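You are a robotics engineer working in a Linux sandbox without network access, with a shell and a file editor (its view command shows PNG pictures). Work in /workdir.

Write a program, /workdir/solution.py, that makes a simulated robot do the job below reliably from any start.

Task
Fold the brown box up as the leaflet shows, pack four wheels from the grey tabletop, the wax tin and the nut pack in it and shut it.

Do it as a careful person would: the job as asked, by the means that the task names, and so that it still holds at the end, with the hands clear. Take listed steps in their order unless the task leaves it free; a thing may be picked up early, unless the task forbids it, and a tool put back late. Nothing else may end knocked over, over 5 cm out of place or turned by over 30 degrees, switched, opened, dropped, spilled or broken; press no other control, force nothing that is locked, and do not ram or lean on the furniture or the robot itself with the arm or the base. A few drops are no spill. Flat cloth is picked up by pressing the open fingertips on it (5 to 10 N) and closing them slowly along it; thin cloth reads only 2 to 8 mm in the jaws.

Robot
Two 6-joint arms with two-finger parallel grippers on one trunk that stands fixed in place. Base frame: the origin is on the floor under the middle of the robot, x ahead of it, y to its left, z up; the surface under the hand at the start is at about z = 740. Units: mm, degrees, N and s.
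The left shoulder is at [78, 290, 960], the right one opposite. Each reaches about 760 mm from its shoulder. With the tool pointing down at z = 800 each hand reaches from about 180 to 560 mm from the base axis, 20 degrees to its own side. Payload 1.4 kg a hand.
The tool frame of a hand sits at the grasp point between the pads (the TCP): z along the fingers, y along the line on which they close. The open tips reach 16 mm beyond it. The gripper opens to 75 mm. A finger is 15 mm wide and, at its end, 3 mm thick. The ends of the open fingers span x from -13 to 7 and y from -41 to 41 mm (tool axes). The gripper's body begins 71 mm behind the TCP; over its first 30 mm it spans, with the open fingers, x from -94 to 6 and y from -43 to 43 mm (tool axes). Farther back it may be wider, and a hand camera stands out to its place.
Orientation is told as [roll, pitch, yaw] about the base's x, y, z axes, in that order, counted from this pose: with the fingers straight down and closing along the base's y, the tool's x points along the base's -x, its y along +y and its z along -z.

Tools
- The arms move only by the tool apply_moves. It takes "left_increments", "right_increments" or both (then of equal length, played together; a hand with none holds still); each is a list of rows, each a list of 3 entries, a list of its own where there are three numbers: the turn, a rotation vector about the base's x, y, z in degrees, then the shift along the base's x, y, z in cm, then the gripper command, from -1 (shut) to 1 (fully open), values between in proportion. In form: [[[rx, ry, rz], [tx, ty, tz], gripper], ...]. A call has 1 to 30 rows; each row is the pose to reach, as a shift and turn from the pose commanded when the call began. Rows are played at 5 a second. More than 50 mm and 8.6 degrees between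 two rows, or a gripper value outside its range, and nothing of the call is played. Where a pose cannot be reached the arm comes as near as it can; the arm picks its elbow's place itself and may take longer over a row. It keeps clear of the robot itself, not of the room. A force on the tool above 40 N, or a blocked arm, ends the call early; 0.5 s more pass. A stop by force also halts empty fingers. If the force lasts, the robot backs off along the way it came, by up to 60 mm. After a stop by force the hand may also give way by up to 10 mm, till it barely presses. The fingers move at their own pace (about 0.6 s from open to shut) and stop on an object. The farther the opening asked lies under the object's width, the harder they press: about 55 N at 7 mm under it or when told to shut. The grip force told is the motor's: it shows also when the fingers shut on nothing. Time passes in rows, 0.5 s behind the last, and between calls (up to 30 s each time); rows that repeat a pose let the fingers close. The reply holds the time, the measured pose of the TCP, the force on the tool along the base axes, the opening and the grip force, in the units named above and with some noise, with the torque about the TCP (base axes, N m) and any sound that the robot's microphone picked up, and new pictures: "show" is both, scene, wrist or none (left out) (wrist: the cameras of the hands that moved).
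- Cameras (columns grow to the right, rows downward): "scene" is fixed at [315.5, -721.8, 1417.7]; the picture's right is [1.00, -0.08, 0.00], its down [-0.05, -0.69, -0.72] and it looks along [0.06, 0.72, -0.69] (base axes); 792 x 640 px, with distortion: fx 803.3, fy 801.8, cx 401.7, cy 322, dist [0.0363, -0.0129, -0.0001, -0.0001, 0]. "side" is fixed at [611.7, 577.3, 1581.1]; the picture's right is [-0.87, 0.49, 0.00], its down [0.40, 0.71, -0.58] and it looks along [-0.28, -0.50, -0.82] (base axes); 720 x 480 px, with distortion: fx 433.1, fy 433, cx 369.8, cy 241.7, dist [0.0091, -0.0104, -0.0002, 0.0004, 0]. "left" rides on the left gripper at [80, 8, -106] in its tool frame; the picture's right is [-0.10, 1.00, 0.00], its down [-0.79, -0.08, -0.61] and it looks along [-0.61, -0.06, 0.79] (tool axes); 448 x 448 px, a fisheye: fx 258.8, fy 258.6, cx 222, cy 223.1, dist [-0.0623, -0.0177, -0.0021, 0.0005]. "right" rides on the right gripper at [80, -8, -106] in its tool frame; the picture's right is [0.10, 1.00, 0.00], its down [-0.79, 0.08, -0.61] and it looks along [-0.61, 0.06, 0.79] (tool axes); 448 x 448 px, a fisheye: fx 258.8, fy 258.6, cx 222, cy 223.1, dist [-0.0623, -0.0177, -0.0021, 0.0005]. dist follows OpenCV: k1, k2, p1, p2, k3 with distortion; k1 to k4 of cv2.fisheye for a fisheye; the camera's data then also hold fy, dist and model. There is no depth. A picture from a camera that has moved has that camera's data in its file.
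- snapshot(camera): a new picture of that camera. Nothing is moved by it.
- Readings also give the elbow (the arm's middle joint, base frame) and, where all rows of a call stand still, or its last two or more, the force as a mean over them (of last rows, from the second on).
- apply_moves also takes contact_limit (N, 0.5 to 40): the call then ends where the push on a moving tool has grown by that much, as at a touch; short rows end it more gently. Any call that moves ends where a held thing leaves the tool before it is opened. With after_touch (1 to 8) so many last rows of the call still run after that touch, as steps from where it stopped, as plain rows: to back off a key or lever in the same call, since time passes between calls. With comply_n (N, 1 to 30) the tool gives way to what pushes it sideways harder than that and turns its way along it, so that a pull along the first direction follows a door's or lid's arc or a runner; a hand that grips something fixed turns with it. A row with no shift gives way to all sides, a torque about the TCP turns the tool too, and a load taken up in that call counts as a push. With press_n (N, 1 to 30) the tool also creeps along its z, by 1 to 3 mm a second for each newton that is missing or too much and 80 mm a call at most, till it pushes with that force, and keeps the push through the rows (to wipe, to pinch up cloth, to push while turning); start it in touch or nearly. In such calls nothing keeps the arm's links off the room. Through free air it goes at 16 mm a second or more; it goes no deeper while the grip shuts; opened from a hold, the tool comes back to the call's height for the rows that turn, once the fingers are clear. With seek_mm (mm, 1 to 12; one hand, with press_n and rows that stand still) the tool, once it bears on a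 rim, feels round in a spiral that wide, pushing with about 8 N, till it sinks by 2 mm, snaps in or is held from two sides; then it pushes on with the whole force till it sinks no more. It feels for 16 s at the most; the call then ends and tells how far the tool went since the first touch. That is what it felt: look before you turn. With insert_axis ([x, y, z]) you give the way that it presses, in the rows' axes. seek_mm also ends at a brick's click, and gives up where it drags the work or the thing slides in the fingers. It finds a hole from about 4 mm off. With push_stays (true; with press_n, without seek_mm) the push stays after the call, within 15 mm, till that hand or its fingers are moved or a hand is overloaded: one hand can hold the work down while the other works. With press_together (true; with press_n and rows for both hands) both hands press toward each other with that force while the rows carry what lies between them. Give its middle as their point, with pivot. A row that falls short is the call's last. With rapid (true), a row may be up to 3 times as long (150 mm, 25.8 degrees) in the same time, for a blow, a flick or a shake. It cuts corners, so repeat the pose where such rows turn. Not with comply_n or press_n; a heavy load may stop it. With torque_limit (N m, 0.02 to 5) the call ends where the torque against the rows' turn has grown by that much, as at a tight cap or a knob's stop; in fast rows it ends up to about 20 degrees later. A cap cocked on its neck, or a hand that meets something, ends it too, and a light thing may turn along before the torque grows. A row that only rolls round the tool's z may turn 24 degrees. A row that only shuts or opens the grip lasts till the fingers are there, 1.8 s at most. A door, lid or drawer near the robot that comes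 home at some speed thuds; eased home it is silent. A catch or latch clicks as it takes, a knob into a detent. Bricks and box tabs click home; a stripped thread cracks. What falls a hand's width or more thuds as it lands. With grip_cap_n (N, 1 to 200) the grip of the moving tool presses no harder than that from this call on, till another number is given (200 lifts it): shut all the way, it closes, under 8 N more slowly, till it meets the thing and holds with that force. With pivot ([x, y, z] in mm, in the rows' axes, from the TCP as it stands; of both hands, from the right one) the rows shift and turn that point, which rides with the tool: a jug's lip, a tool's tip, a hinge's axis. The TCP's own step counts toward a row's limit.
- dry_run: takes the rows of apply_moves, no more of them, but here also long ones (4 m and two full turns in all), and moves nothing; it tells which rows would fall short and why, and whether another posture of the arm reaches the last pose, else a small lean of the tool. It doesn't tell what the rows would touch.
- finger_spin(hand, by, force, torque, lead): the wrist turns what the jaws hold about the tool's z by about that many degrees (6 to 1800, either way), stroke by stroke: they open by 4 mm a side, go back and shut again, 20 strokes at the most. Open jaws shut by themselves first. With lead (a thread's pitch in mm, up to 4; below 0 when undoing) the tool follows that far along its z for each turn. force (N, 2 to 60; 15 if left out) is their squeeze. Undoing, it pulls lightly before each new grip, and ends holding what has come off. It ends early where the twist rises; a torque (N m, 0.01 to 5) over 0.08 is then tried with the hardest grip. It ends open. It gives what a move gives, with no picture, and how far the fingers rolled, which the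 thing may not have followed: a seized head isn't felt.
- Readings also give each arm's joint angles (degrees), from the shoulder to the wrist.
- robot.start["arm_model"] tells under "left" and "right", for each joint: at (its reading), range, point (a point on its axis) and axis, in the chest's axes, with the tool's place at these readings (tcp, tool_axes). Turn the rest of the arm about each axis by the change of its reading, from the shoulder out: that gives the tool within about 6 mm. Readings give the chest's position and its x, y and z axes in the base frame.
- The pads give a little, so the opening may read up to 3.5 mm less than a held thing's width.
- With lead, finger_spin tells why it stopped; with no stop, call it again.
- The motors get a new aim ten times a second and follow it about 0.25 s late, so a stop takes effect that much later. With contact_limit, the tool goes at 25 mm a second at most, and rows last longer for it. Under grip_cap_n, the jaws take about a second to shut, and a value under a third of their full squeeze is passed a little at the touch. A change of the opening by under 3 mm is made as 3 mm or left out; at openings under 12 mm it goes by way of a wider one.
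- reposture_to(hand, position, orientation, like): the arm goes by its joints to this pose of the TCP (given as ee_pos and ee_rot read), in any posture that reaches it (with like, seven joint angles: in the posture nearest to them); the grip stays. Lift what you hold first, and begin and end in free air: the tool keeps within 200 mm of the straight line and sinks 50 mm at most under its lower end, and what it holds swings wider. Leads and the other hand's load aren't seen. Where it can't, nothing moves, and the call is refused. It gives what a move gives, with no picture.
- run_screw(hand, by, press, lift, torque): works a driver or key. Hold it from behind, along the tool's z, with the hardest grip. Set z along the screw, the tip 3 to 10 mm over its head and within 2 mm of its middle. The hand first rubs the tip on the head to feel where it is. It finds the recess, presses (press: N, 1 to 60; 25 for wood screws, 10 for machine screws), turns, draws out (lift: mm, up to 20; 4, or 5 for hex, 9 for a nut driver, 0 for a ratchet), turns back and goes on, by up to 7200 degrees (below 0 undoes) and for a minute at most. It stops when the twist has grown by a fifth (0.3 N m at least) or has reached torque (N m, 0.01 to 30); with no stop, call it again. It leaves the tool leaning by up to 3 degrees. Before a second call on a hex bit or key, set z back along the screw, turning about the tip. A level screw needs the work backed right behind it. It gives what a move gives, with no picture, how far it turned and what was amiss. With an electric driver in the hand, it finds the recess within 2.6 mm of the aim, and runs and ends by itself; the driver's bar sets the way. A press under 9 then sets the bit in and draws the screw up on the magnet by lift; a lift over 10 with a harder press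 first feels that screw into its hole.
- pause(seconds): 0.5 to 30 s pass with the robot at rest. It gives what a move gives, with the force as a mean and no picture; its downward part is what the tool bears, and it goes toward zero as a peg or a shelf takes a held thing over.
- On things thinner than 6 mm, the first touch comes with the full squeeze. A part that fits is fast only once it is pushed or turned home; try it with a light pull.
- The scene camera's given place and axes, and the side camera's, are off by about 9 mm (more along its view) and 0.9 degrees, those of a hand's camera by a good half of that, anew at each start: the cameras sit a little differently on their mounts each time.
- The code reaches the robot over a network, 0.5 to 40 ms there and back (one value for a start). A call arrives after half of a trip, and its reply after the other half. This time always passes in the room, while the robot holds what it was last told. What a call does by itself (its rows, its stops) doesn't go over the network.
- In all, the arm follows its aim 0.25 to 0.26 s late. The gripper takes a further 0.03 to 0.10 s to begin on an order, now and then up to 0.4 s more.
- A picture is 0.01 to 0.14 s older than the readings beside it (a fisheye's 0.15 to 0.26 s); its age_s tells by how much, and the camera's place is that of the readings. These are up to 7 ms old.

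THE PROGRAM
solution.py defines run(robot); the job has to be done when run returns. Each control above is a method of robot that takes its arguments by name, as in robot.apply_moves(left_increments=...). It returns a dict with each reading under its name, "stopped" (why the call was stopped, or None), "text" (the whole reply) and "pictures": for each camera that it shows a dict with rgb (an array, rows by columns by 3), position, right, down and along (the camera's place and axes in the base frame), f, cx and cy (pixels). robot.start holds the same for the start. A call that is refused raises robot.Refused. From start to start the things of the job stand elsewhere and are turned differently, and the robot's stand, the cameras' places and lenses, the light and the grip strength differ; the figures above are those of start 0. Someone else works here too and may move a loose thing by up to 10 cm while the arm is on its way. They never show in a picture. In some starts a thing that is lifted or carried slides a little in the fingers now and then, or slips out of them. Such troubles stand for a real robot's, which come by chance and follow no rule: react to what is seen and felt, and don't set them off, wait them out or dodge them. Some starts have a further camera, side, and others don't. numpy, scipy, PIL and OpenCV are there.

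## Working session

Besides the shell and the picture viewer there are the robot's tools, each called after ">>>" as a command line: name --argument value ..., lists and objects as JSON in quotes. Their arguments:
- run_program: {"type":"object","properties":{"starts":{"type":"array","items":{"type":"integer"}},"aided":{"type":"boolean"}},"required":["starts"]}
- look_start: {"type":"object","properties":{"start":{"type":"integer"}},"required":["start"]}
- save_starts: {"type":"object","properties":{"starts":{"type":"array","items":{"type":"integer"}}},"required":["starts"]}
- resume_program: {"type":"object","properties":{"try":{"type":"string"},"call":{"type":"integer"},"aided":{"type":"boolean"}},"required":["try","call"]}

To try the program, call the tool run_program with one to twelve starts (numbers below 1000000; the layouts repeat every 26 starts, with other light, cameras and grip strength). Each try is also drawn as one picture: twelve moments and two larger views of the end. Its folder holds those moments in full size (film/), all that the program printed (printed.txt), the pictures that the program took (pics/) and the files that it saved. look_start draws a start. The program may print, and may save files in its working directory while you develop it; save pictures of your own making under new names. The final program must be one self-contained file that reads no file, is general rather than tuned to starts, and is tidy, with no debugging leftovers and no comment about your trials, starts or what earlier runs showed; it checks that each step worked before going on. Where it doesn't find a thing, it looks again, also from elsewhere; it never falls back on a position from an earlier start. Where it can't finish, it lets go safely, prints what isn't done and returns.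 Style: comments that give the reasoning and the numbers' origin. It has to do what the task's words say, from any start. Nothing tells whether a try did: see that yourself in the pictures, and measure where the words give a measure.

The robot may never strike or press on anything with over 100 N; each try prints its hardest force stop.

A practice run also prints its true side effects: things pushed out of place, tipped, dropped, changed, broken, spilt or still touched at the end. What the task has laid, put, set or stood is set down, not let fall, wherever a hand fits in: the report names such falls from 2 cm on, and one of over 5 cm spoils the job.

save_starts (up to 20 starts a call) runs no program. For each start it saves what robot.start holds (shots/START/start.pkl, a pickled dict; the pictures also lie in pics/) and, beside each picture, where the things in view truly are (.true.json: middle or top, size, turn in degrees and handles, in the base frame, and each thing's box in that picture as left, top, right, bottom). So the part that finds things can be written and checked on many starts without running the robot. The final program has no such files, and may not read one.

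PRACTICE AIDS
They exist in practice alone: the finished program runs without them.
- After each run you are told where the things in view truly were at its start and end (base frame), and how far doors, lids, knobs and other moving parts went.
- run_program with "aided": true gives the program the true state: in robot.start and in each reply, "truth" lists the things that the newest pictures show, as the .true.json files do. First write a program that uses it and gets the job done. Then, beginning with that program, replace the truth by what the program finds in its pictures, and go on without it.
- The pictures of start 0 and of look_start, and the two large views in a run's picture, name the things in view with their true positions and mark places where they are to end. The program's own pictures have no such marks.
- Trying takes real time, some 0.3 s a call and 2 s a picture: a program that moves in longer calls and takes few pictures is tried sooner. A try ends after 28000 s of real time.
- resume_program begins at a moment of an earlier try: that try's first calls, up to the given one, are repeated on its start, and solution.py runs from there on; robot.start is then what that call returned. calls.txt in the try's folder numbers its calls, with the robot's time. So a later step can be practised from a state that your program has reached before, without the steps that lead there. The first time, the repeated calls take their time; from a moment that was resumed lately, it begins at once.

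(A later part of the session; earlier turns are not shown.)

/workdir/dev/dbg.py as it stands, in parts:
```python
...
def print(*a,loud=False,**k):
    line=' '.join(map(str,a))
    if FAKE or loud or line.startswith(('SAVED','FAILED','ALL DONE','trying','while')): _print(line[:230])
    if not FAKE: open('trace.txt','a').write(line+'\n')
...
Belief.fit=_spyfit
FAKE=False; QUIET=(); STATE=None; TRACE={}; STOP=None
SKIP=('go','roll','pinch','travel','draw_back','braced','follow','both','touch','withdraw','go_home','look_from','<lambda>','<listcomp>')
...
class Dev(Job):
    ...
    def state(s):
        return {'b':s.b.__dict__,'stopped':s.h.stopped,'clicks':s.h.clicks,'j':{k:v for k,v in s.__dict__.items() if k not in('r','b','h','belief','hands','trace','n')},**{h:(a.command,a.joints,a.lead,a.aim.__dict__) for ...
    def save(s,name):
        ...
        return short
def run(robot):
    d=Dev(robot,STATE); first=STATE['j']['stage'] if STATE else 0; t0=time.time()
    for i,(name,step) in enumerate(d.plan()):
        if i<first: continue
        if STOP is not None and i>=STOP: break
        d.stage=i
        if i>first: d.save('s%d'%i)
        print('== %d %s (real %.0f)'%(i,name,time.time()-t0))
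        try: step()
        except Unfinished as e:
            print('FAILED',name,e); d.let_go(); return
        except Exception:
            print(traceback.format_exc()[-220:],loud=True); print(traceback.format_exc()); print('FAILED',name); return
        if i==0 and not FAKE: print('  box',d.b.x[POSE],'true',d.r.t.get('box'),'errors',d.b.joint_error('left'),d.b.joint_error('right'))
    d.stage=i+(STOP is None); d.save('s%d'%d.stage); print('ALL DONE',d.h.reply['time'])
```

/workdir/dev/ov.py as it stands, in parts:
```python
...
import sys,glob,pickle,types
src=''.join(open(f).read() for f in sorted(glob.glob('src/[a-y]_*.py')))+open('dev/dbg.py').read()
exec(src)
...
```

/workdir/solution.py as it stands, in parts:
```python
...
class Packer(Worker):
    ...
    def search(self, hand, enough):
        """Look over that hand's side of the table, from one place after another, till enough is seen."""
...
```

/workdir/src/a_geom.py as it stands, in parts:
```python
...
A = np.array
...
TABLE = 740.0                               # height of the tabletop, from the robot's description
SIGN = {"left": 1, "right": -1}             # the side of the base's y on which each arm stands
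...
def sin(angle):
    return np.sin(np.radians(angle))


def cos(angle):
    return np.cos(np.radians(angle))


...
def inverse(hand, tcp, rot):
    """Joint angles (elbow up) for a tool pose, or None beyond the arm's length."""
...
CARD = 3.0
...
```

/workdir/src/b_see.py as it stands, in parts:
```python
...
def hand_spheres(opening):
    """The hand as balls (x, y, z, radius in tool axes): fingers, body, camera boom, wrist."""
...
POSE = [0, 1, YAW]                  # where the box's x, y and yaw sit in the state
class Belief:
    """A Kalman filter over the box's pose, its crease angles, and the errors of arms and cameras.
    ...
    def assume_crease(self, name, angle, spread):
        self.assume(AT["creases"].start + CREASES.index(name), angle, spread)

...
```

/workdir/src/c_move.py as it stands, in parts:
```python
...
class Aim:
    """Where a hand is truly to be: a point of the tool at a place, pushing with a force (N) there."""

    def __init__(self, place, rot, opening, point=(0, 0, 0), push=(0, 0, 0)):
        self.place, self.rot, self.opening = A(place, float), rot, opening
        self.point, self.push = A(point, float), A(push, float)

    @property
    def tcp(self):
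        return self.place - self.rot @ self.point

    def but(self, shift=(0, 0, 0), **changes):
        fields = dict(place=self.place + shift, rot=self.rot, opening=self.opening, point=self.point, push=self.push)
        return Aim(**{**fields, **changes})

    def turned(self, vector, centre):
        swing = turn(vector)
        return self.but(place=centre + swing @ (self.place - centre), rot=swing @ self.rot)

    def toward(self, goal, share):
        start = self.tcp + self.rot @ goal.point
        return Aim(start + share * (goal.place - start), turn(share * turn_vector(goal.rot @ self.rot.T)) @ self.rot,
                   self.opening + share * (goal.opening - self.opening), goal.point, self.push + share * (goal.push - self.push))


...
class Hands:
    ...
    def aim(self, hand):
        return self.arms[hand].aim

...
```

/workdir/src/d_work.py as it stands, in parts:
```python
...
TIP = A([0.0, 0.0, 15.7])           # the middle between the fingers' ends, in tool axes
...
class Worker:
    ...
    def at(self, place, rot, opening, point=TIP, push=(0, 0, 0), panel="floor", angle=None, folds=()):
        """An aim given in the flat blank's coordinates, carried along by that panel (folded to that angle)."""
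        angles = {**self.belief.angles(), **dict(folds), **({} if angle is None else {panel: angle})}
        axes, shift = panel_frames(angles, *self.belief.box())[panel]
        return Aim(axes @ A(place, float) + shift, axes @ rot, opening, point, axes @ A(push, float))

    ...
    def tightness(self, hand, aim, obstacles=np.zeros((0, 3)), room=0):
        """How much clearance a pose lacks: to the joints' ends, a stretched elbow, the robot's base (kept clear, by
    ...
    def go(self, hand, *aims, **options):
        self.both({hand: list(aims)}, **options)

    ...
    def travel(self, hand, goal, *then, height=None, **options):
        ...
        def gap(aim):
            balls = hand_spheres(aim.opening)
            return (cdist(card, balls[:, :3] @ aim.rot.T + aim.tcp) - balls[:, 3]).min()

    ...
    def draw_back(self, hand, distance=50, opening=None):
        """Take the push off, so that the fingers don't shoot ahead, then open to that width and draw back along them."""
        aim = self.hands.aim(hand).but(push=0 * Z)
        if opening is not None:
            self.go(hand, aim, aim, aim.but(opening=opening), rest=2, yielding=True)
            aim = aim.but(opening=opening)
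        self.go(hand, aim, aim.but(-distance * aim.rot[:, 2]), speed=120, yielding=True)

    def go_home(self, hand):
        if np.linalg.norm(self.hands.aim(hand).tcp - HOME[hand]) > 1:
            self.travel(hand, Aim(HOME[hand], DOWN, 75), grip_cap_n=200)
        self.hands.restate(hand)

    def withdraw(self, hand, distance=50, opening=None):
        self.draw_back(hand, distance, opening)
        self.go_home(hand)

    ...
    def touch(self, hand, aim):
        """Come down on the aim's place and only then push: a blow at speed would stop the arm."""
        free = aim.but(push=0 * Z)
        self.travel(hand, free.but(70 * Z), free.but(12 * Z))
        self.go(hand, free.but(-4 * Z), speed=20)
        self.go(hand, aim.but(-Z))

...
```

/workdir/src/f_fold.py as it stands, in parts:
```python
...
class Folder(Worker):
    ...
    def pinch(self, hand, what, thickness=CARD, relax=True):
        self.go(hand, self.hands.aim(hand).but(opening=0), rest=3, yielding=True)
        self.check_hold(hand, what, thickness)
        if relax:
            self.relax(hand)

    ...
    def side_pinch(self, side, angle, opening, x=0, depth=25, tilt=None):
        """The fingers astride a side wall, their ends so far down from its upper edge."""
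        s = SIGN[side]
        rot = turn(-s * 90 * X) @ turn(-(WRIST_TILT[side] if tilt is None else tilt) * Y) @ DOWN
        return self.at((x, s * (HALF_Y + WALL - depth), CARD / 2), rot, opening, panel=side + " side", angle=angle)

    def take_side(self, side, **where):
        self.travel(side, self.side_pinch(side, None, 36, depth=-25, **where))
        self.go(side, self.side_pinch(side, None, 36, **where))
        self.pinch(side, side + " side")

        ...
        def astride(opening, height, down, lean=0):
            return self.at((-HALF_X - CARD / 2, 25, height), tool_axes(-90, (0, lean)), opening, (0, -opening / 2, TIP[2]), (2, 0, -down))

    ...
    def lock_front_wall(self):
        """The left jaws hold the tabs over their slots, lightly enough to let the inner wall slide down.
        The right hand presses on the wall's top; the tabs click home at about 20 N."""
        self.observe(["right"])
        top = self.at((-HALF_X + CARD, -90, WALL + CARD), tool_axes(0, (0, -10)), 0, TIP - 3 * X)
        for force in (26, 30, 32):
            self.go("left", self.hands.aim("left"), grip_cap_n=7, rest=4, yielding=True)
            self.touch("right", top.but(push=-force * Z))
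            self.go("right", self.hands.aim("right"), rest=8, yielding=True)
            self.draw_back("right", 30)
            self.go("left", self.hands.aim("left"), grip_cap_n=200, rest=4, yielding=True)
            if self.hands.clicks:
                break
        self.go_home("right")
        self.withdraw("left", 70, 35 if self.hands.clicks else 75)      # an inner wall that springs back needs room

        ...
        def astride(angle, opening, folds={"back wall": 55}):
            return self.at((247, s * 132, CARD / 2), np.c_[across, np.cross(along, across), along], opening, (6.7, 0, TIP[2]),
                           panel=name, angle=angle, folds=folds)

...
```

```bash
cd /workdir && cat > mk.sh <<'E'
#!/bin/bash
# mk.sh 'python settings' [RUN STATE]... : build solution.py for dev; embeds these states (chosen by the robot's time) and prints the calls to resume from
cat src/[a-y]_*.py dev/dbg.py > solution.py
if [ -f "$1" ]; then cat "$1" >> solution.py; else echo "$1" >> solution.py; fi
shift
python3 - "$@" <<'P'
import sys,glob,base64,re
a=sys.argv[1:]
for name,st in zip(a[::2],a[1::2]):
    run=(glob.glob('runs/'+name)+sorted(glob.glob('runs/%s*'%name)))[0]
    t=re.search(r'SAVED %s t ([\d.]+)'%st,open((glob.glob(run+'/saved.txt')+[run+'/printed.txt'])[0]).read()).group(1)
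    open('solution.py','a').write('\nimport base64\nSTATES[%s]=base64.b64decode(%r)\n'%(t,base64.b64encode(open(f'{run}/{st}.pkl','rb').read())))
    print(run,t,[l[:50] for l in open(run+'/calls.txt') if re.search(r'\b%s\b'%re.escape(t),l[:40])])
P
python3 -m py_compile solution.py
E
python3 - <<'E'
import re
s=open('dev/dbg.py').read()
s=s.replace("FAKE=False; QUIET=(); STATE=None;","FAKE=False; QUIET=(); STATE=None; STATES={};")
s=s.replace("if k not in('r','b','h','belief','hands','trace','n')}","if k not in('r','b','h','belief','hands','trace','n','tried_grips')}")
s=s.replace("def run(robot):\n    d=Dev(robot,STATE);","def run(robot):\n    STATE=pickle.loads(STATES[min(STATES,key=lambda t:abs(t-robot.start['time']))]) if STATES and robot.start['time']>0 else None\n    d=Dev(robot,STATE);")
open('dev/dbg.py','w').write(s)
E
grep -n "STATE" dev/fake.py | head; for s in 5 3; do grep -B7 -m1 "passed its limit" runs/055_start$s/trace.txt | cut -c1-150; done
```

```text
  2 raise_righ:1405 r 116,-129,28 d 1,1,2 F 1,1,1 w2 
  2 raise_righ:1406 r 116,-129,28 d 1,1,2 F -1,-0,1 w30 
  2 raise_righ:1406 r 116,-162,67 d 1,0,-0 F 0,0,0 w30 
  2 look_at:1004 r -0,-91,13 d 1,0,2 F 2,1,1 w75 box=383,-43,742,-7,0 sR=46 beR=8
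  2 observe:1016 r -55,-352,220 d 1,-0,0 F -3,1,-2 w75 
  3 OBS 386,-37,-7 -> 386,-36,-6 err [3.5 6.7 0.8] 99% sR=44/46
  3 take_side:1359 r 0,-166,53 d -2,-0,-2 F 1,-1,2 w36 
  3 take_side:1360 r -6,-143,29 d 0,0,0 F 1,-0,-1 w36  stopped in row 5 (right hand): the force on the tool passed its limit at 40 N (the readings are
  1 raise_righ:1405 r 115,-129,25 d 1,0,1 F -0,1,1 w2 
  1 raise_righ:1406 r 115,-129,25 d -1,-0,-1 F -1,-1,0 w30 
  1 raise_righ:1406 r 115,-161,63 d -2,-0,-2 F 0,1,-2 w30 
  1 look_at:1004 r -0,-91,13 d 1,1,2 F 3,1,1 w75 box=397,-40,742,-14,0 sR=46 beR=8
  1 observe:1016 r -21,-359,220 d -1,-1,-1 F -2,0,-1 w75 
  2 OBS 399,-37,-14 -> 399,-36,-14 err [1.8 4.4 0.1] 99% sR=43/46 beR=10/8
  2 take_side:1359 r -0,-166,53 d -1,0,-2 F -0,-0,3 w36 
  2 take_side:1360 r -6,-143,29 d 0,0,0 F 0,-0,0 w36  stopped in row 5 (right hand): the force on the tool passed its limit at 40 N (the readings are 
```

```bash
cd /workdir && python3 - <<'E'
s=open('src/f_fold.py').read()
old=s[s.index("        for force in (26, 30, 32):"):s.index("        self.go_home(\"right\")\n        self.withdraw(\"left\", 70, 35 if self.hands.clicks")]
new='''        self.go("left", self.hands.aim("left"), grip_cap_n=7, rest=4, yielding=True)
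        self.touch("right", top.but(push=-26 * Z))
        for opening, grip, force in ((14, 7, 26), (0, 25, 28), (14, 25, 30), (0, 200, 30), (14, 200, 32)):
            if self.hands.clicks:
                break
            self.go("right", top.but(push=-force * Z), rest=3, yielding=True)
            self.go("left", self.hands.aim("left").but(opening=opening), grip_cap_n=grip, rest=6, yielding=True)
        self.draw_back("right", 30)
'''
s=s.replace(old,new)
s=s.replace('''        self.go(side, self.side_pinch(side, None, 36, **where))
        self.pinch(side, side + " side")''','''        astride = self.side_pinch(side, None, 36, **where)
        self.go(side, astride.but(max(0, TABLE + 6 - astride.lowest) * Z), speed=40)
        self.pinch(side, side + " side")''')
open('src/f_fold.py','w').write(s)
s=open('src/c_move.py').read()
s=s.replace('''    def but(self, shift''','''    @property
    def balls(self):
        balls = hand_spheres(self.opening)
        return np.c_[balls[:, :3] @ self.rot.T + self.tcp, balls[:, 3]]

    @property
    def lowest(self):
        return (self.balls[:, 2] - self.balls[:, 3]).min()

    def but(self, shift''')
open('src/c_move.py','w').write(s)
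s=open('src/d_work.py').read()
s=s.replace('''            balls = hand_spheres(aim.opening)
            return (cdist(card, balls[:, :3] @ aim.rot.T + aim.tcp) - balls[:, 3]).min()''','''            return (cdist(card, aim.balls[:, :3]) - aim.balls[:, 3]).min()''')
open('src/d_work.py','w').write(s)
E
./mk.sh 'TRACE={"roll_front_wall":2,"lock_front_wall":2};STOP=8' 055_start10 s7 055_start5 s7
```

```text
runs/055_start10 384.5 ['174 384.5 s pause\n']
runs/055_start5 449.4 ['203 449.4 s pause\n']
```

>>> resume_program --try "055_start10" --call 174 --aided true

```text
start 10: the program ran to its end; ended at 501 s after 67 calls; force stops 0; side effects: none; picture: runs/056_start10/film.png
truly, at the start (base frame, mm): brown box middle [379.0, -74.0, 741.0], turned -103.0 degrees; wheel middle [237.0, 154.0, 754.0], turned -100.0 degrees; brown box inside top [380.0, -74.0, 743.0], turned -103.0 degrees; wheel middle [377.0, 264.0, 754.0], turned -28.0 degrees; wheel middle [276.0, 275.0, 754.0], turned -59.0 degrees; wheel middle [415.0, 145.0, 754.0], turned -56.0 degrees; wax tin middle [539.0, -361.0, 753.0], turned -146.0 degrees; nut pack middle [277.0, -376.0, 751.0], turned 104.0 degrees; brown box left front ear middle [304.0, 83.0, 741.0], turned to -0.0 degrees (shut 90.0, open 0.0); brown box left side middle [409.0, 59.0, 741.0], turned to 0.0 degrees (shut 90.0, open 0.0); brown box right front ear middle [243.0, -182.0, 741.0], turned to -0.0 degrees (shut 90.0, open 0.0); brown box right side middle [348.0, -207.0, 741.0], turned to 0.0 degrees (shut 90.0, open 0.0); brown box front wall middle [275.0, -50.0, 741.0], turned to -0.0 degrees (shut 90.0, open 0.0); brown box wall top middle [248.0, -44.0, 741.0], turned to -0.0 degrees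 (shut 90.0, open 0.0); brown box inner wall middle [221.0, -38.0, 741.0], turned to -0.0 degrees (shut 90.0, open 0.0); brown box left back ear middle [512.0, 35.0, 741.0], turned to 0.0 degrees (shut 90.0, open 0.0)
truly, at the end (base frame, mm): brown box middle [437.0, -73.0, 742.0], turned -142.0 degrees; wheel middle [414.0, 356.0, 754.0], turned -27.0 degrees; brown box inside top [438.0, -74.0, 743.0], turned -142.0 degrees; wheel middle [298.0, 378.0, 754.0], turned -41.0 degrees; wheel middle [276.0, 275.0, 754.0], turned -59.0 degrees; wax tin middle [437.0, -409.0, 753.0], turned -152.0 degrees; nut pack middle [335.0, -406.0, 751.0], turned -111.0 degrees; wheel middle [377.0, 264.0, 754.0], turned -28.0 degrees; brown box right back ear middle [413.0, -226.0, 766.0], turned to -2.7 degrees (shut 90.0, open 0.0); brown box right lid wing middle [467.0, -316.0, 742.0], turned to 1.2 degrees (shut 90.0, open 0.0); brown box wall top middle [389.0, -11.0, 791.0], turned to 82.1 degrees (shut 90.0, open 0.0); brown box right side middle [349.0, -142.0, 766.0], turned to 88.9 degrees (shut 90.0, open 0.0); brown box front wall middle [387.0, -8.0, 766.0], turned to 89.5 degrees (shut 90.0, open 0.0); brown box inner wall middle [391.0, -14.0, 767.0], turned to 97.0 degrees (shut 90.0, open 0.0); brown box left side middle [525.0, -4.0, 766.0], turned to 88.9 degrees (shut 90.0, open 0.0); brown box back wall middle [502.0, -157.0, 742.0], turned to -0.0 degrees (shut 90.0, open 0.0)
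truly, parts that move: brown box left front ear turns from 90 (shut) to 0 (open) degrees: -0 at the start, -5.5 to 156.4 on the way, 89.6 at the end; brown box left side turns from 90 (shut) to 0 (open) degrees: 0 at the start, 0 to 138.2 on the way, 88.9 at the end; brown box right front ear turns from 90 (shut) to 0 (open) degrees: -0 at the start, -10.4 to 157.5 on the way, 89.6 at the end; brown box right side turns from 90 (shut) to 0 (open) degrees: 0 at the start, 0 to 141 on the way, 88.9 at the end; brown box front wall turns from 90 (shut) to 0 (open) degrees: -0 at the start, -0 to 91.3 on the way, 89.5 at the end; brown box wall top turns from 90 (shut) to 0 (open) degrees: -0 at the start, -0 to 82.1 on the way, 82.1 at the end; brown box inner wall turns from 90 (shut) to 0 (open) degrees: -0 at the start, -0 to 111.7 on the way, 97 at the end; brown box left back ear turns from 90 (shut) to 0 (open) degrees: 0 at the start, -5.6 to 1.3 on the way, -1 at the end
ALL DONE 500.9
```

>>> resume_program --try "055_start5" --call 203 --aided true

```text
start 5: the program ran to its end; ended at 580 s after 81 calls; force stops 1, the hardest at 40 N; side effects: none; picture: runs/057_start5/film.png
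truly, at the start (base frame, mm): brown box middle [439.0, 23.0, 741.0], turned -98.0 degrees; wheel middle [470.0, 291.0, 754.0], turned -54.0 degrees; brown box inside top [440.0, 23.0, 743.0], turned -98.0 degrees; wheel middle [518.0, 416.0, 754.0], turned -27.0 degrees; wheel middle [345.0, 385.0, 754.0], turned -78.0 degrees; wheel middle [353.0, 274.0, 754.0], turned -63.0 degrees; wax tin middle [409.0, -253.0, 753.0], turned 144.0 degrees; nut pack middle [629.0, -227.0, 751.0], turned -140.0 degrees; brown box left front ear middle [351.0, 172.0, 741.0], turned to -0.0 degrees (shut 90.0, open 0.0); brown box left side middle [457.0, 158.0, 741.0], turned to 0.0 degrees (shut 90.0, open 0.0); brown box inner wall middle [279.0, 45.0, 741.0], turned to -0.0 degrees (shut 90.0, open 0.0); brown box wall top middle [306.0, 41.0, 741.0], turned to -0.0 degrees (shut 90.0, open 0.0); brown box front wall middle [333.0, 37.0, 741.0], turned to -0.0 degrees (shut 90.0, open 0.0); brown box right front ear middle [314.0, -97.0, 741.0], turned to -0.0 degrees (shut 90.0, open 0.0); brown box right side middle [420.0, -112.0, 741.0], turned to 0.0 degrees (shut 90.0, open 0.0); brown box left back ear middle [562.0, 143.0, 741.0], turned to 0.0 degrees (shut 90.0, open 0.0)
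truly, at the end (base frame, mm): brown box middle [432.0, -85.0, 742.0], turned -143.0 degrees; wheel middle [411.0, 328.0, 754.0], turned -96.0 degrees; brown box inside top [433.0, -87.0, 743.0], turned -143.0 degrees; wheel middle [353.0, 274.0, 754.0], turned -63.0 degrees; wheel middle [345.0, 385.0, 754.0], turned -78.0 degrees; wax tin middle [406.0, -419.0, 753.0], turned 117.0 degrees; nut pack middle [341.0, -496.0, 751.0], turned -123.0 degrees; wheel middle [470.0, 291.0, 754.0], turned -54.0 degrees; brown box right back ear middle [406.0, -238.0, 766.0], turned to -2.3 degrees (shut 90.0, open 0.0); brown box right lid wing middle [459.0, -329.0, 742.0], turned to 1.2 degrees (shut 90.0, open 0.0); brown box wall top middle [385.0, -23.0, 791.0], turned to 80.9 degrees (shut 90.0, open 0.0); brown box left front ear middle [451.0, 27.0, 767.0], turned to 89.6 degrees (shut 90.0, open 0.0); brown box right side middle [343.0, -153.0, 766.0], turned to 88.8 degrees (shut 90.0, open 0.0); brown box front wall middle [383.0, -20.0, 766.0], turned to 89.5 degrees (shut 90.0, open 0.0); brown box inner wall middle [387.0, -26.0, 768.0], turned to 98.1 degrees (shut 90.0, open 0.0); brown box right front ear middle [319.0, -73.0, 767.0], turned to 89.6 degrees (shut 90.0, open 0.0)
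truly, parts that move: brown box left front ear turns from 90 (shut) to 0 (open) degrees: -0 at the start, -6.2 to 156.5 on the way, 89.6 at the end; brown box left side turns from 90 (shut) to 0 (open) degrees: 0 at the start, 0 to 138.6 on the way, 88.8 at the end; brown box inner wall turns from 90 (shut) to 0 (open) degrees: -0 at the start, -0 to 110.2 on the way, 98.1 at the end; brown box wall top turns from 90 (shut) to 0 (open) degrees: -0 at the start, -0 to 94.7 on the way, 80.9 at the end; brown box front wall turns from 90 (shut) to 0 (open) degrees: -0 at the start, -0 to 91.5 on the way, 89.5 at the end; brown box right front ear turns from 90 (shut) to 0 (open) degrees: -0 at the start, -10.6 to 156.8 on the way, 89.6 at the end; brown box right side turns from 90 (shut) to 0 (open) degrees: 0 at the start, 0 to 141.1 on the way, 88.8 at the end; brown box left back ear turns from 90 (shut) to 0 (open) degrees: 0 at the start, -6.3 to 1.3 on the way, -0.9 at the end
ALL DONE 580.5
```

```bash
cd /workdir; for r in 056_start10 057_start5; do echo "### $r"; grep -E "roll_fr|lock_fr" runs/$r/trace.txt | sed -E 's/ (roll|lock)_front:[0-9]+//; s/box=([0-9-]+,[0-9-]+),74[0-9]/\1/; s/ be[RL]=[-0-9]+//g' | cut -c1-135 | awk '{k=$2 $3; if (k!=p || /heard|stopped/) print; p=k}' ; done
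```

```text
### 056_start10
  2 r 12,-117,24 d 4,1,-1 F 2,-1,4 w2 435,-72,-52,0 sR=88 I=5 T=6 F=86 feL=91 feR=90
  3 l -70,25,85 d 1,-2,-1 F -7,-1,3 w48 435,-72,-52,0 sR=88 T=12 I=9 F=91 feL=92 feR=98
  4 l -62,25,84 d 1,-4,-1 F -10,-2,6 w54 435,-72,-52,0 sR=88 T=22 I=13 F=91 feL=96 feR=110 sL=80
  5 l -54,25,80 d 0,-5,-3 F -9,-1,6 w56 435,-72,-52,0 sR=88 T=35 I=13 F=91 feL=96 feR=111 sL=80
  6 l -47,25,75 d -4,-3,-3 F -8,-0,8 w56 435,-72,-52,0 sR=88 T=44 I=13 F=91 feL=98 feR=111 sL=80
  7 l -43,25,67 d -4,-2,-3 F -5,-1,6 w54 435,-72,-52,0 sR=88 T=56 I=17 F=91 feL=99 feR=112 sL=83
  8 l -41,25,59 d -6,-2,-1 F -9,-2,9 w49 435,-72,-52,0 sR=88 T=59 I=26 F=91 feL=99 feR=109 sL=84
  11 l -40,25,50 d -3,-0,3 F -8,-2,9 w46 435,-72,-52,0 sR=88 T=63 I=32 F=91 feL=99 feR=105 sL=85
  12 l -41,25,42 d 2,1,6 F -9,-3,10 w42 435,-72,-52,0 sR=88 T=60 I=43 F=91 feL=97 feR=101 sL=86
  14 l -44,25,34 d 2,2,2 F -8,-1,9 w39 435,-72,-52,0 sR=88 I=54 T=67 F=91 feL=95 feR=96 sL=87
  15 l -83,25,24 d 0,-0,5 F -3,-0,9 w34 435,-72,-52,0 sR=88 I=60 T=74 F=91 feL=93 feR=93 sL=88
  16 l -83,25,19 d 1,-1,7 F -7,-1,9 w31 435,-72,-52,0 sR=88 I=67 T=75 F=91 feL=93 feR=93 sL=88
  18 l -83,25,20 d 2,0,4 F -1,0,6 w24 435,-72,-52,0 sR=89 I=77 T=77 F=90 feL=92 feR=91 sL=88
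  21 r 12,-117,24 d 2,0,-3 F -1,-1,1 w30 436,-72,-52,0 sR=89 I=111 F=90 T=69 feL=90 feR=90 sL=88
  22 r 29,-118,71 d 3,-0,-2 F -1,-1,-2 w30 436,-72,-52,0 I=111 F=90 T=69 feL=90 sR=89 sL=88 feR=90
  23 r 152,-308,221 d 1,-0,-3 F 3,4,1 w75 436,-72,-52,0 I=112 F=90 T=68 feL=90 sL=88 feR=90 sR=89
  25 l -82,24,24 d -1,-1,0 F -6,-2,1 w9 436,-72,-52,0 I=112 F=90 T=68 feL=90 sL=88 sR=89
  26 r -79,-90,65 d -1,-1,0 F 0,1,2 w0 436,-73,-52,0 I=112 F=90 T=68 feL=90 sR=89 sL=88
  27 r -78,-90,49 d -2,-1,7 F 0,-1,8 w0 436,-73,-52,0 I=112 F=90 T=68 feL=90 sR=88 sL=88
  28 r -78,-90,52 d 0,-7,-2 F 0,-0,23 w0 436,-72,-52,0 I=104 F=90 T=77 feL=90 sR=89 sL=89
  29 r -78,-90,53 d 0,-7,-2 F 0,-0,21 w0 436,-72,-52,0 I=103 F=90 T=77 feL=90 sR=89 sL=89
  30 l -82,24,24 d -1,-1,0 F 0,1,0 w14 436,-72,-52,0 I=97 F=90 T=82 feL=90 sR=89 sL=89 heard: click, click
  31 r -79,-95,83 d -1,0,1 F -0,-0,-3 w0 436,-72,-52,0 I=97 F=90 T=82 feL=90 sR=89 sL=89
  32 r 155,-307,221 d 0,-1,2 F -2,1,-2 w75 436,-72,-52,0 I=97 F=90 T=82 feL=90 sL=89 sR=89
  33 l -82,24,24 d 4,1,5 F -2,-0,1 w35 437,-73,-52,0 T=82 I=97 F=90 feL=90 sL=89 sR=89
  34 l -82,52,88 d 0,-1,-5 F -1,-1,-1 w35 437,-73,-52,0 feL=90 T=82 I=97 F=90 sL=89 sR=89
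  35 l -318,62,220 d 2,-1,-1 F -1,1,0 w75 437,-73,-52,0 T=82 feL=90 F=90 I=97 sR=89 sL=89
### 057_start5
  2 r 10,-112,26 d 3,-1,-2 F 1,1,3 w2 428,-83,-52,0 sR=88 I=4 T=5 F=85 feL=91 feR=92
  3 l -70,25,85 d -2,-3,-5 F -9,-2,2 w48 428,-83,-53,0 sR=88 T=10 I=7 F=91 feL=92 feR=96
  5 l -62,25,84 d -6,-2,-7 F -8,1,4 w54 429,-84,-53,0 sR=88 T=14 I=10 F=91 feL=96 feR=111 sL=80
  9 l -54,25,80 d -7,-0,-6 F -9,-1,4 w56 430,-84,-53,0 sR=88 T=26 I=11 F=92 feL=97 feR=114 sL=80
  13 l -47,25,75 d -7,0,-5 F -10,1,3 w56 431,-85,-54,0 sR=88 T=42 I=11 F=92 feL=98 feR=115 sL=80
  16 l -43,25,67 d 3,1,3 F -7,0,3 w53 431,-85,-54,0 sR=88 T=50 I=16 F=92 feL=99 feR=116 sL=81
  17 l -41,25,59 d 10,1,7 F -9,-0,5 w50 431,-85,-54,0 sR=88 I=20 T=55 F=91 feL=99 feR=113 sL=82
  21 l -40,25,50 d 9,0,9 F -5,-0,4 w47 431,-85,-54,0 sR=88 I=25 T=58 F=91 feL=99 feR=109 sL=84
  25 l -41,25,42 d 4,-0,2 F -2,1,5 w42 431,-85,-54,0 sR=89 T=80 I=25 F=91 feL=97 feR=97 sL=89
  26 l -44,25,34 d 4,-0,6 F -5,0,7 w39 431,-85,-54,0 sR=89 T=80 I=30 F=91 feL=96 feR=96 sL=89
  28 l -83,25,24 d 4,0,2 F 1,-1,13 w37 431,-85,-54,0 sR=89 I=43 T=89 F=91 feL=93 feR=93 sL=89
  29 l -83,25,19 d 3,2,0 F -5,-1,6 w30 431,-85,-54,0 sR=89 I=55 F=90 T=92 feL=92 feR=92 sL=90
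  30 l -83,25,20 d 3,1,-1 F -0,0,2 w24 431,-85,-54,0 sR=90 I=64 F=89 T=93 feL=90 feR=90 sL=90
  33 r 10,-112,26 d 1,1,-2 F 1,0,0 w30 431,-85,-53,0 sR=89 I=109 F=90 T=71 feL=90 feR=90 sL=88
  34 r 27,-112,73 d 2,-0,-2 F -0,0,-1 w30 431,-85,-53,0 I=109 F=90 T=71 feL=90 sR=89 sL=88 feR=90
  35 r 149,-304,220 d 1,1,-2 F 0,2,-0 w75 431,-85,-53,0 I=109 F=90 T=71 feL=90 sL=88 feR=90 sR=89
  37 l -83,23,21 d -1,-1,-0 F -2,-1,3 w9 432,-85,-53,0 I=108 F=90 T=72 feL=90 sL=88 feR=90 sR=89
  38 r -79,-90,65 d -1,-1,-1 F 0,-0,2 w0 432,-85,-53,0 I=108 F=90 T=72 feL=90 feR=90 sR=89 sL=88
  39 r -78,-90,49 d -2,-0,6 F 1,-1,5 w0 432,-85,-53,0 I=108 F=90 T=72 feR=90 feL=90 sR=89 sL=88
  40 r -78,-90,52 d 1,-6,-1 F 1,1,22 w0 432,-85,-53,0 I=105 F=90 T=76 feR=90 feL=90 sR=89 sL=89
  41 r -78,-90,53 d 1,-6,-2 F 1,3,21 w0 432,-85,-53,0 I=103 F=90 T=77 feR=90 feL=90 sR=89 sL=89
  42 l -83,23,21 d 0,0,-2 F -1,-1,1 w14 432,-85,-53,0 I=98 F=90 T=81 feR=90 feL=90 sR=89 sL=89 heard: click, click
  43 r -78,-95,83 d -1,-0,0 F -1,-2,-2 w0 432,-85,-53,0 I=98 F=90 T=81 feL=90 feR=90 sL=89 sR=89
  44 r 152,-303,220 d 1,-0,-0 F 1,2,-1 w75 432,-85,-53,0 I=98 F=90 T=81 feL=90 sL=89 feR=90 sR=89
  45 l -83,23,21 d 1,-1,-1 F -2,-0,-0 w35 432,-85,-53,0 I=98 F=90 T=81 feL=90 sL=89 feR=90 sR=89
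  46 l -83,51,85 d 1,-3,-2 F 3,1,-2 w35 432,-85,-53,0 T=81 feL=90 I=98 F=90 sL=89 feR=90 sR=89
  47 l -323,63,220 d 2,-1,0 F 4,3,2 w75 432,-85,-53,0 T=81 feL=90 sR=89 F=90 I=98 feR=90
```

```bash
cd /workdir && for r in 056_start10 057_start5; do grep -E "roll_fr" runs/$r/trace.txt | sed -E 's/ (roll|lock)_front:[0-9]+//; s/box=([0-9-]+,[0-9-]+),74[0-9]/\1/; s/ be[RL]=[-0-9]+//g' | cut -c1-135 | tail -8 | head -5; done; grep -n -B4 -A3 "held thing" runs/055_start10/calls.txt | cut -c1-260 | head -30; sed -n 215,222p runs/055_start10/calls.txt | cut -c1-200
```

```text
  16 l -83,25,19 d 1,-1,7 F -7,-1,9 w31 435,-72,-52,0 sR=88 I=67 T=75 F=91 feL=93 feR=93 sL=88
  17 l -83,25,19 d 1,0,6 F -3,-0,10 w31 435,-72,-52,0 sR=88 I=67 T=76 F=91 feL=93 feR=93 sL=88
  18 l -83,25,20 d 2,0,4 F -1,0,6 w24 435,-72,-52,0 sR=89 I=77 T=77 F=90 feL=92 feR=91 sL=88
  19 l -83,25,20 d 2,1,3 F -7,-2,4 w17 435,-72,-52,0 sR=89 I=87 F=90 T=78 feL=92 feR=92 sL=88
  20 l -83,25,20 d 2,0,4 F 3,2,4 w8 435,-72,-52,0 sR=89 I=112 F=90 T=68 feL=90 feR=90 sL=88
  28 l -83,25,24 d 4,0,2 F 1,-1,13 w37 431,-85,-54,0 sR=89 I=43 T=89 F=91 feL=93 feR=93 sL=89
  29 l -83,25,19 d 3,2,0 F -5,-1,6 w30 431,-85,-54,0 sR=89 I=55 F=90 T=92 feL=92 feR=92 sL=90
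  30 l -83,25,20 d 3,1,-1 F -0,0,2 w24 431,-85,-54,0 sR=90 I=64 F=89 T=93 feL=90 feR=90 sL=90
  31 l -83,25,20 d 4,3,0 F -4,-1,3 w18 431,-85,-54,0 sR=89 I=83 F=90 T=81 feL=91 feR=91 sL=89
  32 l -83,25,20 d 4,2,1 F 1,1,3 w9 431,-85,-54,0 sR=89 I=110 F=90 T=70 feL=90 feR=90 sL=88
215 435.8 s apply_moves
216 437.1 s apply_moves
217 438.4 s apply_moves
218 440.0 s apply_moves
219 441.6 s apply_moves
220 443.4 s apply_moves
221 445.1 s apply_moves
222 446.4 s apply_moves
```

```bash
cd /workdir && for s in 22 23 3 12 11; do echo "#### $s"; awk '/^== 12/,/^== 13/' runs/055_start$s/trace.txt | grep -E "OBS|fold_wing|trying" | grep -v "w30\|w75\|w35\|w34\|w74" | cut -c1-140 | head -14; done
```

```text
#### 22
  19 OBS 450,-15,-127 -> 449,-14,-127 err [-15.6  -0.7   0.4] 100% 
  19 fold_wing:1592 r 204,127,114 d 0,1,-1 F -1,2,1 w71 
  19 fold_wing:1593 r 204,127,114 d 1,5,-3 F 2,1,2 w0 
trying again, since the right hand does not hold the left lid wing
  20 OBS 449,-14,-127 -> 445,-12,-128 err [-15.8  -1.3   0.6] 92% wL=-5/1
  21 OBS 450,-15,-127 -> 449,-15,-127 err [-17.3  -1.3   0.8] 87% 
  21 fold_wing:1592 r 205,127,113 d 0,-0,-0 F 1,-0,2 w72 
  21 fold_wing:1593 r 205,127,113 d 1,5,-3 F -0,-1,0 w0 
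trying again, since the right hand does not hold the left lid wing
  22 OBS 449,-15,-127 -> 448,-13,-128 err [-15.5  -0.1   0.7] 94% wL=0/1
  23 OBS 450,-15,-127 -> 450,-16,-127 err [-16.2   0.    0.3] 93% 
  23 fold_wing:1592 r 205,127,113 d 0,-1,-0 F 1,-1,0 w72 
  23 fold_wing:1593 r 205,127,113 d -4,-2,3 F 2,4,4 w3 
  23 fold_wing:1594 r 170,84,141 d 2,4,-2 F -5,1,-3 w2 
#### 23
  19 OBS 450,-15,-127 -> 454,-11,-127 err [-12.3   2.5   0.4] 87% fl=7/-1
  19 fold_wing:1592 r 205,127,112 d 1,1,-0 F -0,0,2 w70 
  19 fold_wing:1593 r 205,127,112 d 2,5,-2 F 0,-0,0 w0 
trying again, since the right hand does not hold the left lid wing
  20 OBS 454,-11,-127 -> 450,-9,-128 err [-12.2   3.    0.5] 83% fl=7/-1 wL=-0/1
  21 OBS 450,-15,-127 -> 449,-12,-127 err [-13.6   2.    0.6] 74% fl=7/-1
  21 fold_wing:1592 r 206,127,112 d 1,-1,-1 F -1,0,3 w72 
  21 fold_wing:1593 r 206,127,112 d -5,1,7 F 2,3,6 w3 
  21 fold_wing:1594 r 170,84,141 d 2,3,0 F -3,0,-1 w2 
  21 fold_wing:1596 r 157,107,151 d 2,3,0 F 3,-1,-0 w2 
  22 OBS 449,-12,-127 -> 450,-11,-127 err [-12.    2.6   0. ] 82% T=72/77 fl=6/1 wL=88/90
#### 3
  20 OBS 450,-15,-127 -> 453,-13,-126 err [2.  6.2 0.6] 85% 
  20 fold_wing:1592 r 205,127,113 d 0,1,1 F 1,1,2 w69 
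  20 fold_wing:1593 r 205,127,113 d 3,7,-2 F -0,1,1 w0 
trying again, since the right hand does not hold the left lid wing
  21 OBS 453,-13,-126 -> 447,-13,-128 err [ 1.3  5.  -0.1] 97% beL=88/93 wL=-1/0
  22 OBS 450,-15,-127 -> 449,-10,-128 err [1.6 5.4 0. ] 84% 
  22 fold_wing:1592 r 206,127,112 d -1,-1,0 F 1,-0,1 w72 
  22 fold_wing:1593 r 206,127,112 d -6,-1,6 F 3,3,5 w3 
  22 fold_wing:1594 r 170,84,142 d 4,5,-1 F -4,1,-3 w2 
  22 fold_wing:1596 r 157,107,151 d 5,2,-3 F 5,-3,-1 w2 
  22 fold_wing:1599 l -35,-25,16 d 0,-2,-1 F 0,-1,0 w36 
  22 fold_wing:1599 l -35,-25,86 d -0,-0,-2 F 1,-4,-1 w36 
  23 OBS 449,-10,-128 -> 448,-11,-127 err [0.8 4.7 0.5] 94% beL=88/93 wL=90/90
#### 12
  20 OBS 450,-15,-127 -> 449,-14,-127 err [-2.5  2.1 -0.2] 88% 
  20 fold_wing:1592 r 204,127,114 d 3,0,-0 F 0,1,2 w69 
  20 fold_wing:1593 r 204,127,114 d 2,-3,2 F 3,3,4 w3 
  20 fold_wing:1594 r 171,84,141 d 3,6,0 F -4,1,-3 w2 
  20 fold_wing:1596 r 158,107,150 d 4,2,-1 F 1,2,-1 w2 
  21 OBS 449,-14,-127 -> 446,-12,-128 err [-3.   1.8 -0.5] 94% wL=87/90 wR=95/91
#### 11
  19 OBS 450,-15,-127 -> 452,-13,-127 err [-7.3 -1.9  0.4] 84% B=39/34
  19 fold_wing:1592 r 204,127,114 d -0,-1,-0 F 1,-0,3 w72 
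  19 fold_wing:1593 r 204,127,114 d -2,-2,3 F 3,4,4 w4 
  19 fold_wing:1594 r 172,84,141 d 3,4,-1 F -5,1,-3 w2 
  19 fold_wing:1596 r 159,107,150 d 4,1,-1 F 5,-3,-0 w2 
  20 OBS 452,-13,-127 -> 450,-12,-127 err [-7.3 -0.7  0. ] 99% wL=87/88
```

```bash
cd /workdir && cat dev/fake.py | head -70; cat dev/t11.py | head -30
```

```text
# kinematic stand-in: python3 dev/fake.py STARTS [first last] [-v]   (runs src on true layouts; reports tight clearances)
import sys,types,os,glob,json,pickle
sol=types.ModuleType('s'); exec(compile(open('solution.py').read(),'solution.py','exec'),sol.__dict__)
globals().update({k:v for k,v in sol.__dict__.items() if not k.startswith('__') and k!='print'}); sol.FAKE=True
class Fake:
    def __init__(s,st):
        s.c={h:read_pose(st,h) for h in SIGN}; s.w={h:75 for h in SIGN}; s.t=0; s.m={}; s.start=s.reply(); s.calls=0; s.d=None; s.seen=set()
    def reply(s):
        r={'time':s.t,'stopped':None,'text':'','pictures':{}}
        for h,(p,R) in s.c.items():
            q=inverse(h,p,R)
            r.update({h+'_ee_pos':p,h+'_ee_rot':Rotation.from_matrix(R@DOWN.T).as_euler('xyz',degrees=True),h+'_opening':max(s.w[h],2),h+'_ft_force':[0,0,0],h+'_joint angles':np.insert(q if q is not None else np.zeros(6),2,0)})
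        return r
    def pause(s,seconds): s.t+=seconds; return s.reply()
    def apply_moves(s,show=None,**kw):
        c0=dict(s.c); inc={h:kw[h+'_increments'] for h in SIGN if h+'_increments' in kw}; s.calls+=1
        f=sys._getframe(1); names=[]
        while f: names.append(f.f_code.co_name); f=f.f_back
        free='travel' in names; rim=rim_points(s.d.b.frames())
        for k in range(len(next(iter(inc.values())))):
            for h,rows in inc.items():
                r,t,g=rows[k]; s.c[h]=(c0[h][0]+10*A(t),turn(r)@c0[h][1]); s.w[h]=(g+1)*37.5
            s.t+=.2; B={}
            for h in SIGN:
                q=inverse(h,*s.c[h])
                if q is None: s.m['reach']=-99; continue
                B[h]=arm_spheres(h,q,s.w[h])
                if h in inc:
                    b=B[h]; n=HAND_BALLS
                    s.low('joint',min((q-JOINT_RANGE[:,0]).min(),(JOINT_RANGE[:,1]-q).min())); s.low('elbow',q[2]-20)
                    s.low('body',(np.hypot(np.maximum(b[:n,0]-163,0),np.maximum(b[:n,2]-850,0))-b[:n,3]).min())
                    s.low('table',(b[b[:,3]>12,2]-b[b[:,3]>12,3]).min()-740)
                    s.low('easel',(np.maximum(np.interp(b[:,1],[30,130,400],[600,550,490])+.3*(b[:,2]-740)-b[:,0],30-b[:,1])-b[:,3]).min())
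                    if free: s.low('box',(cdist(rim,b[:,:3])-b[:,3]).min())
                    if THINGS and s.d.stage not in(1,15): s.low('things',(cdist(np.vstack([t.rim() for t in THINGS]),b[:,:3])-b[:,3]).min())
            if len(B)==2: s.low('hands',(cdist(B['left'][:,:3],B['right'][:,:3])-B['left'][:,3:]-B['right'][:,3]).min())
        s.t+=.5; return {**s.reply(),'heard':'click' if 'lock_front_wall' in names else ''}
    def low(s,k,v): s.m[k]=min(s.m.get(k,1e9),v)
    def report(s,d,paths,f):
        lim=dict(joint=4,elbow=12,body=10,table=8,easel=0,hands=18,reach=0,box=3,things=8)
        bad={k:round(v) for k,v in s.m.items() if v<lim[k] or '-v' in sys.argv}
        if bad: print('    %s:%d'%(f.f_code.co_name,f.f_lineno),list(paths),bad)
        s.m={}
sol.Arm.force_for=lambda s,m:np.zeros(3)
sol.Worker.miss=lambda s,h:np.zeros(3)
sol.Hands.look=lambda s,names:[types.SimpleNamespace(name=n) for n in names]
sol.Belief.fit=lambda s,v:[1]; sol.Belief.measure_fingertips=lambda s,v:1; sol.find_things=lambda *a:[]
def track(s,*a,**k):
    if k.get('distance',0)>200: s.x[POSE]=BOX
    return 1
sol.Belief.track=track
sol.Packer.sight=lambda s,v:list(THINGS)
def opening(s,h):
    L=sys._getframe(1).f_locals
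    return L['thickness'] if 'thickness' in L else L['size'][1] if 'size' in L else 50
sol.Worker.opening=opening
pick=sol.Packer.pick
def mypick(s,thing,things,*a):
    g=s.plan_grip(thing,things,*a); r=pick(s,thing,things,*a); s.held=thing,r; s.txt='%s %s %s'%(thing.name,fmt(thing.place[:2]),fmt(g[:3])); return r
sol.Packer.pick=mypick; sd=sol.Packer.set_down
def mysd(s,hand,aim):
    t,(lean,tw)=s.held; yaw=np.degrees(np.arctan2(-aim.rot[0,1],aim.rot[1,1]))
    THINGS[[i for i,o in enumerate(THINGS) if o is t][0]]=Thing(t.name,aim.place,yaw-tw,1); print('  ',s.txt,'->',fmt(aim.place[:2]),'%.0f'%yaw); return sd(s,hand,aim)
sol.Packer.set_down=mysd
args=[a for a in sys.argv[1:] if a!='-v']
for start in eval(args[0]):
    T={}
    for f in glob.glob(f'shots/{start}/pics/*.true.json'):
        for t in json.load(open(f))['things']:
            if 'centre' in t and 'moves' not in t: T[(t['name'],tuple(t['centre']))]=t
exec(open('dev/obs.py').read())
class W(Folder):
    def __init__(s): s.belief=Belief()
w=W(); w.belief.x[POSE]=[433,-65,-50]
for n,a in (("front wall",90),("wall top",80),("inner wall",100),("right side",88),("left side",88),("left front ear",90),("right front ear",90)): w.belief.assume_crease(n,a,1)
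L=w.at((-HALF_X+CARD,25,12),tool_axes(-90,(0,24)),9); LB=arm_spheres('left',inverse('left',L.tcp,L.rot),9)
out=[]
for y in (-75,-90):
  for yaw in range(-30,200,15):
    for lx in (-20,-10,0,10,20,30):
      for ly in (0,-5,-10,-15,-20):
        a=w.at((-HALF_X+CARD,y,WALL+CARD),tool_axes(yaw,(lx,ly)),0,TIP-3*X); m=[]
        for up in (0,70):
            b=a.but(up*Z); q=inverse('right',b.tcp,b.rot)
            if q is None: m=None; break
            B=arm_spheres('right',q,0); h=B[:HAND_BALLS]
            m.append((joint_margin(q),(np.maximum(h[:,0]-163,h[:,2]-850)-h[:,3]).min(),(cdist(B[:,:3],LB[:,:3])-B[:,3:]-LB[:,3]).min(),q[2]))
        if m:
            m=A(m).min(0)
            if m[0]>10 and m[1]>25 and m[2]>24: out.append((round(np.hypot(lx,ly)),y,yaw,lx,ly,*m.round().tolist()))
for o in sorted(out)[:40]: print(o)
print(joint_margin(inverse('left',L.tcp,L.rot)),inverse('left',L.tcp,L.rot), w.tightness('left',L))
```

```bash
cd /workdir && cat > dev/t13.py <<'E'
exec(open('dev/obs.py').read())
class W(Folder):
    def __init__(s): s.belief=Belief()
w=W()
for n,a in (("front wall",90),("wall top",80),("inner wall",100),("right side",88),("left side",88),("back wall",35)): w.belief.assume_crease(n,a,1)
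def wing(side,angle,opening,folds,tilt=10,y=132):
    s,name=SIGN[side],side+" lid wing"
    along, across = A([-cos(tilt), -s * sin(tilt), 0]), A([sin(tilt), -s * cos(tilt), 0])
    return w.at((247, s * y, CARD / 2), np.c_[across, np.cross(along, across), along], opening, (6.7, 0, TIP[2]),panel=name, angle=angle, folds=folds)
for side,pose in (("right",(490,-27,-112)),("left",(450,-15,-127))):
    w.belief.x[POSE]=pose; print(side)
    for a in (0,10,20,35,90,160):
        for B in (45,53):
            f=wing(side,a,70,{}).but(rot=wing(side,a,70,{"back wall":B}).rot) if a<50 else wing(side,a,0,{"back wall":55})
            o=[]
            for g in (f,f.but(-95*f.rot[:,2])):
                q=inverse('right',g.tcp,g.rot); o+=[q.round() if q is not None else None,round(w.tightness('right',g))]
            print(a,B,*o)
E
python3 dev/t13.py
```

```text
right
0 45 [  21.  -33.  179.   -7.   67. -124.] 79 [ -13.  -62.  164.   56.   49. -159.] 152
0 53 [  27.  -32.  172.    4.   75. -123.] 73 [   8.  -61.  159.   52.   65. -140.] 96
10 45 [  25.  -33.  175.   -2.   70. -112.] 59 [  -2.  -62.  161.   52.   55. -137.] 86
10 53 [  30.  -30.  168.    7.   78. -111.] 38 [  17.  -57.  156.   50.   70. -123.] 44
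20 45 [  27.  -32.  170.    3.   72. -101.] 30 [   6.  -59.  158.   50.   60. -120.] 35
20 53 [  32.  -28.  164.   11.   79. -100.] 2 [  21.  -52.  152.   49.   74. -109.] 2
35 45 [ 27. -28. 163.   8.  72. -87.] 0 [  11.  -51.  152.   47.   64. -101.] 0
35 53 [ 32. -23. 157.  15.  79. -85.] 0 [ 24. -43. 146.  48.  75. -93.] 0
90 45 [ 28.   2. 119.  39.  74. -37.] 0 [ 23.  -6. 107.  61.  73. -43.] 0
90 53 [ 28.   2. 119.  39.  74. -37.] 0 [ 23.  -6. 107.  61.  73. -43.] 0
160 45 [  8.  16. 111.  44.  58.  10.] 0 [-0. 12. 98. 67. 57. -1.] 0
160 53 [  8.  16. 111.  44.  58.  10.] 0 [-0. 12. 98. 67. 57. -1.] 0
left
0 45 [-18.  33. 107.  34.  44.  18.] 0 [-28.  29.  97.  59.  44.   3.] 0
0 53 [-15.  33. 104.  39.  52.  20.] 0 [-24.  27.  93.  62.  52.   9.] 0
10 45 [-16.  32. 106.  36.  46.  10.] 0 [-26.  27.  96.  60.  46.  -4.] 0
10 53 [-13.  32. 102.  41.  54.  12.] 0 [-21.  27.  91.  63.  54.   2.] 0
20 45 [-14.  30. 105.  36.  48.   3.] 0 [-23.  25.  95.  60.  48. -11.] 0
20 53 [-11.  31. 101.  42.  56.   5.] 0 [-19.  25.  90.  64.  55.  -5.] 0
35 45 [-11.  27. 106.  36.  51.  -8.] 0 [-20.  21.  96.  59.  50. -20.] 0
35 53 [ -8.  28. 101.  42.  59.  -6.] 0 [-15.  22.  90.  64.  58. -15.] 0
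90 45 [ 11.  18. 100.  43.  74. -39.] 0 [  7.  10.  90.  62.  72. -44.] 0
90 53 [ 11.  18. 100.  43.  74. -39.] 0 [  7.  10.  90.  62.  72. -44.] 0
160 45 [ 19.  -4. 136.  15.  81. -99.] 0 [  15.  -21.  131.   39.   79. -102.] 0
160 53 [ 19.  -4. 136.  15.  81. -99.] 0 [  15.  -21.  131.   39.   79. -102.] 0
```

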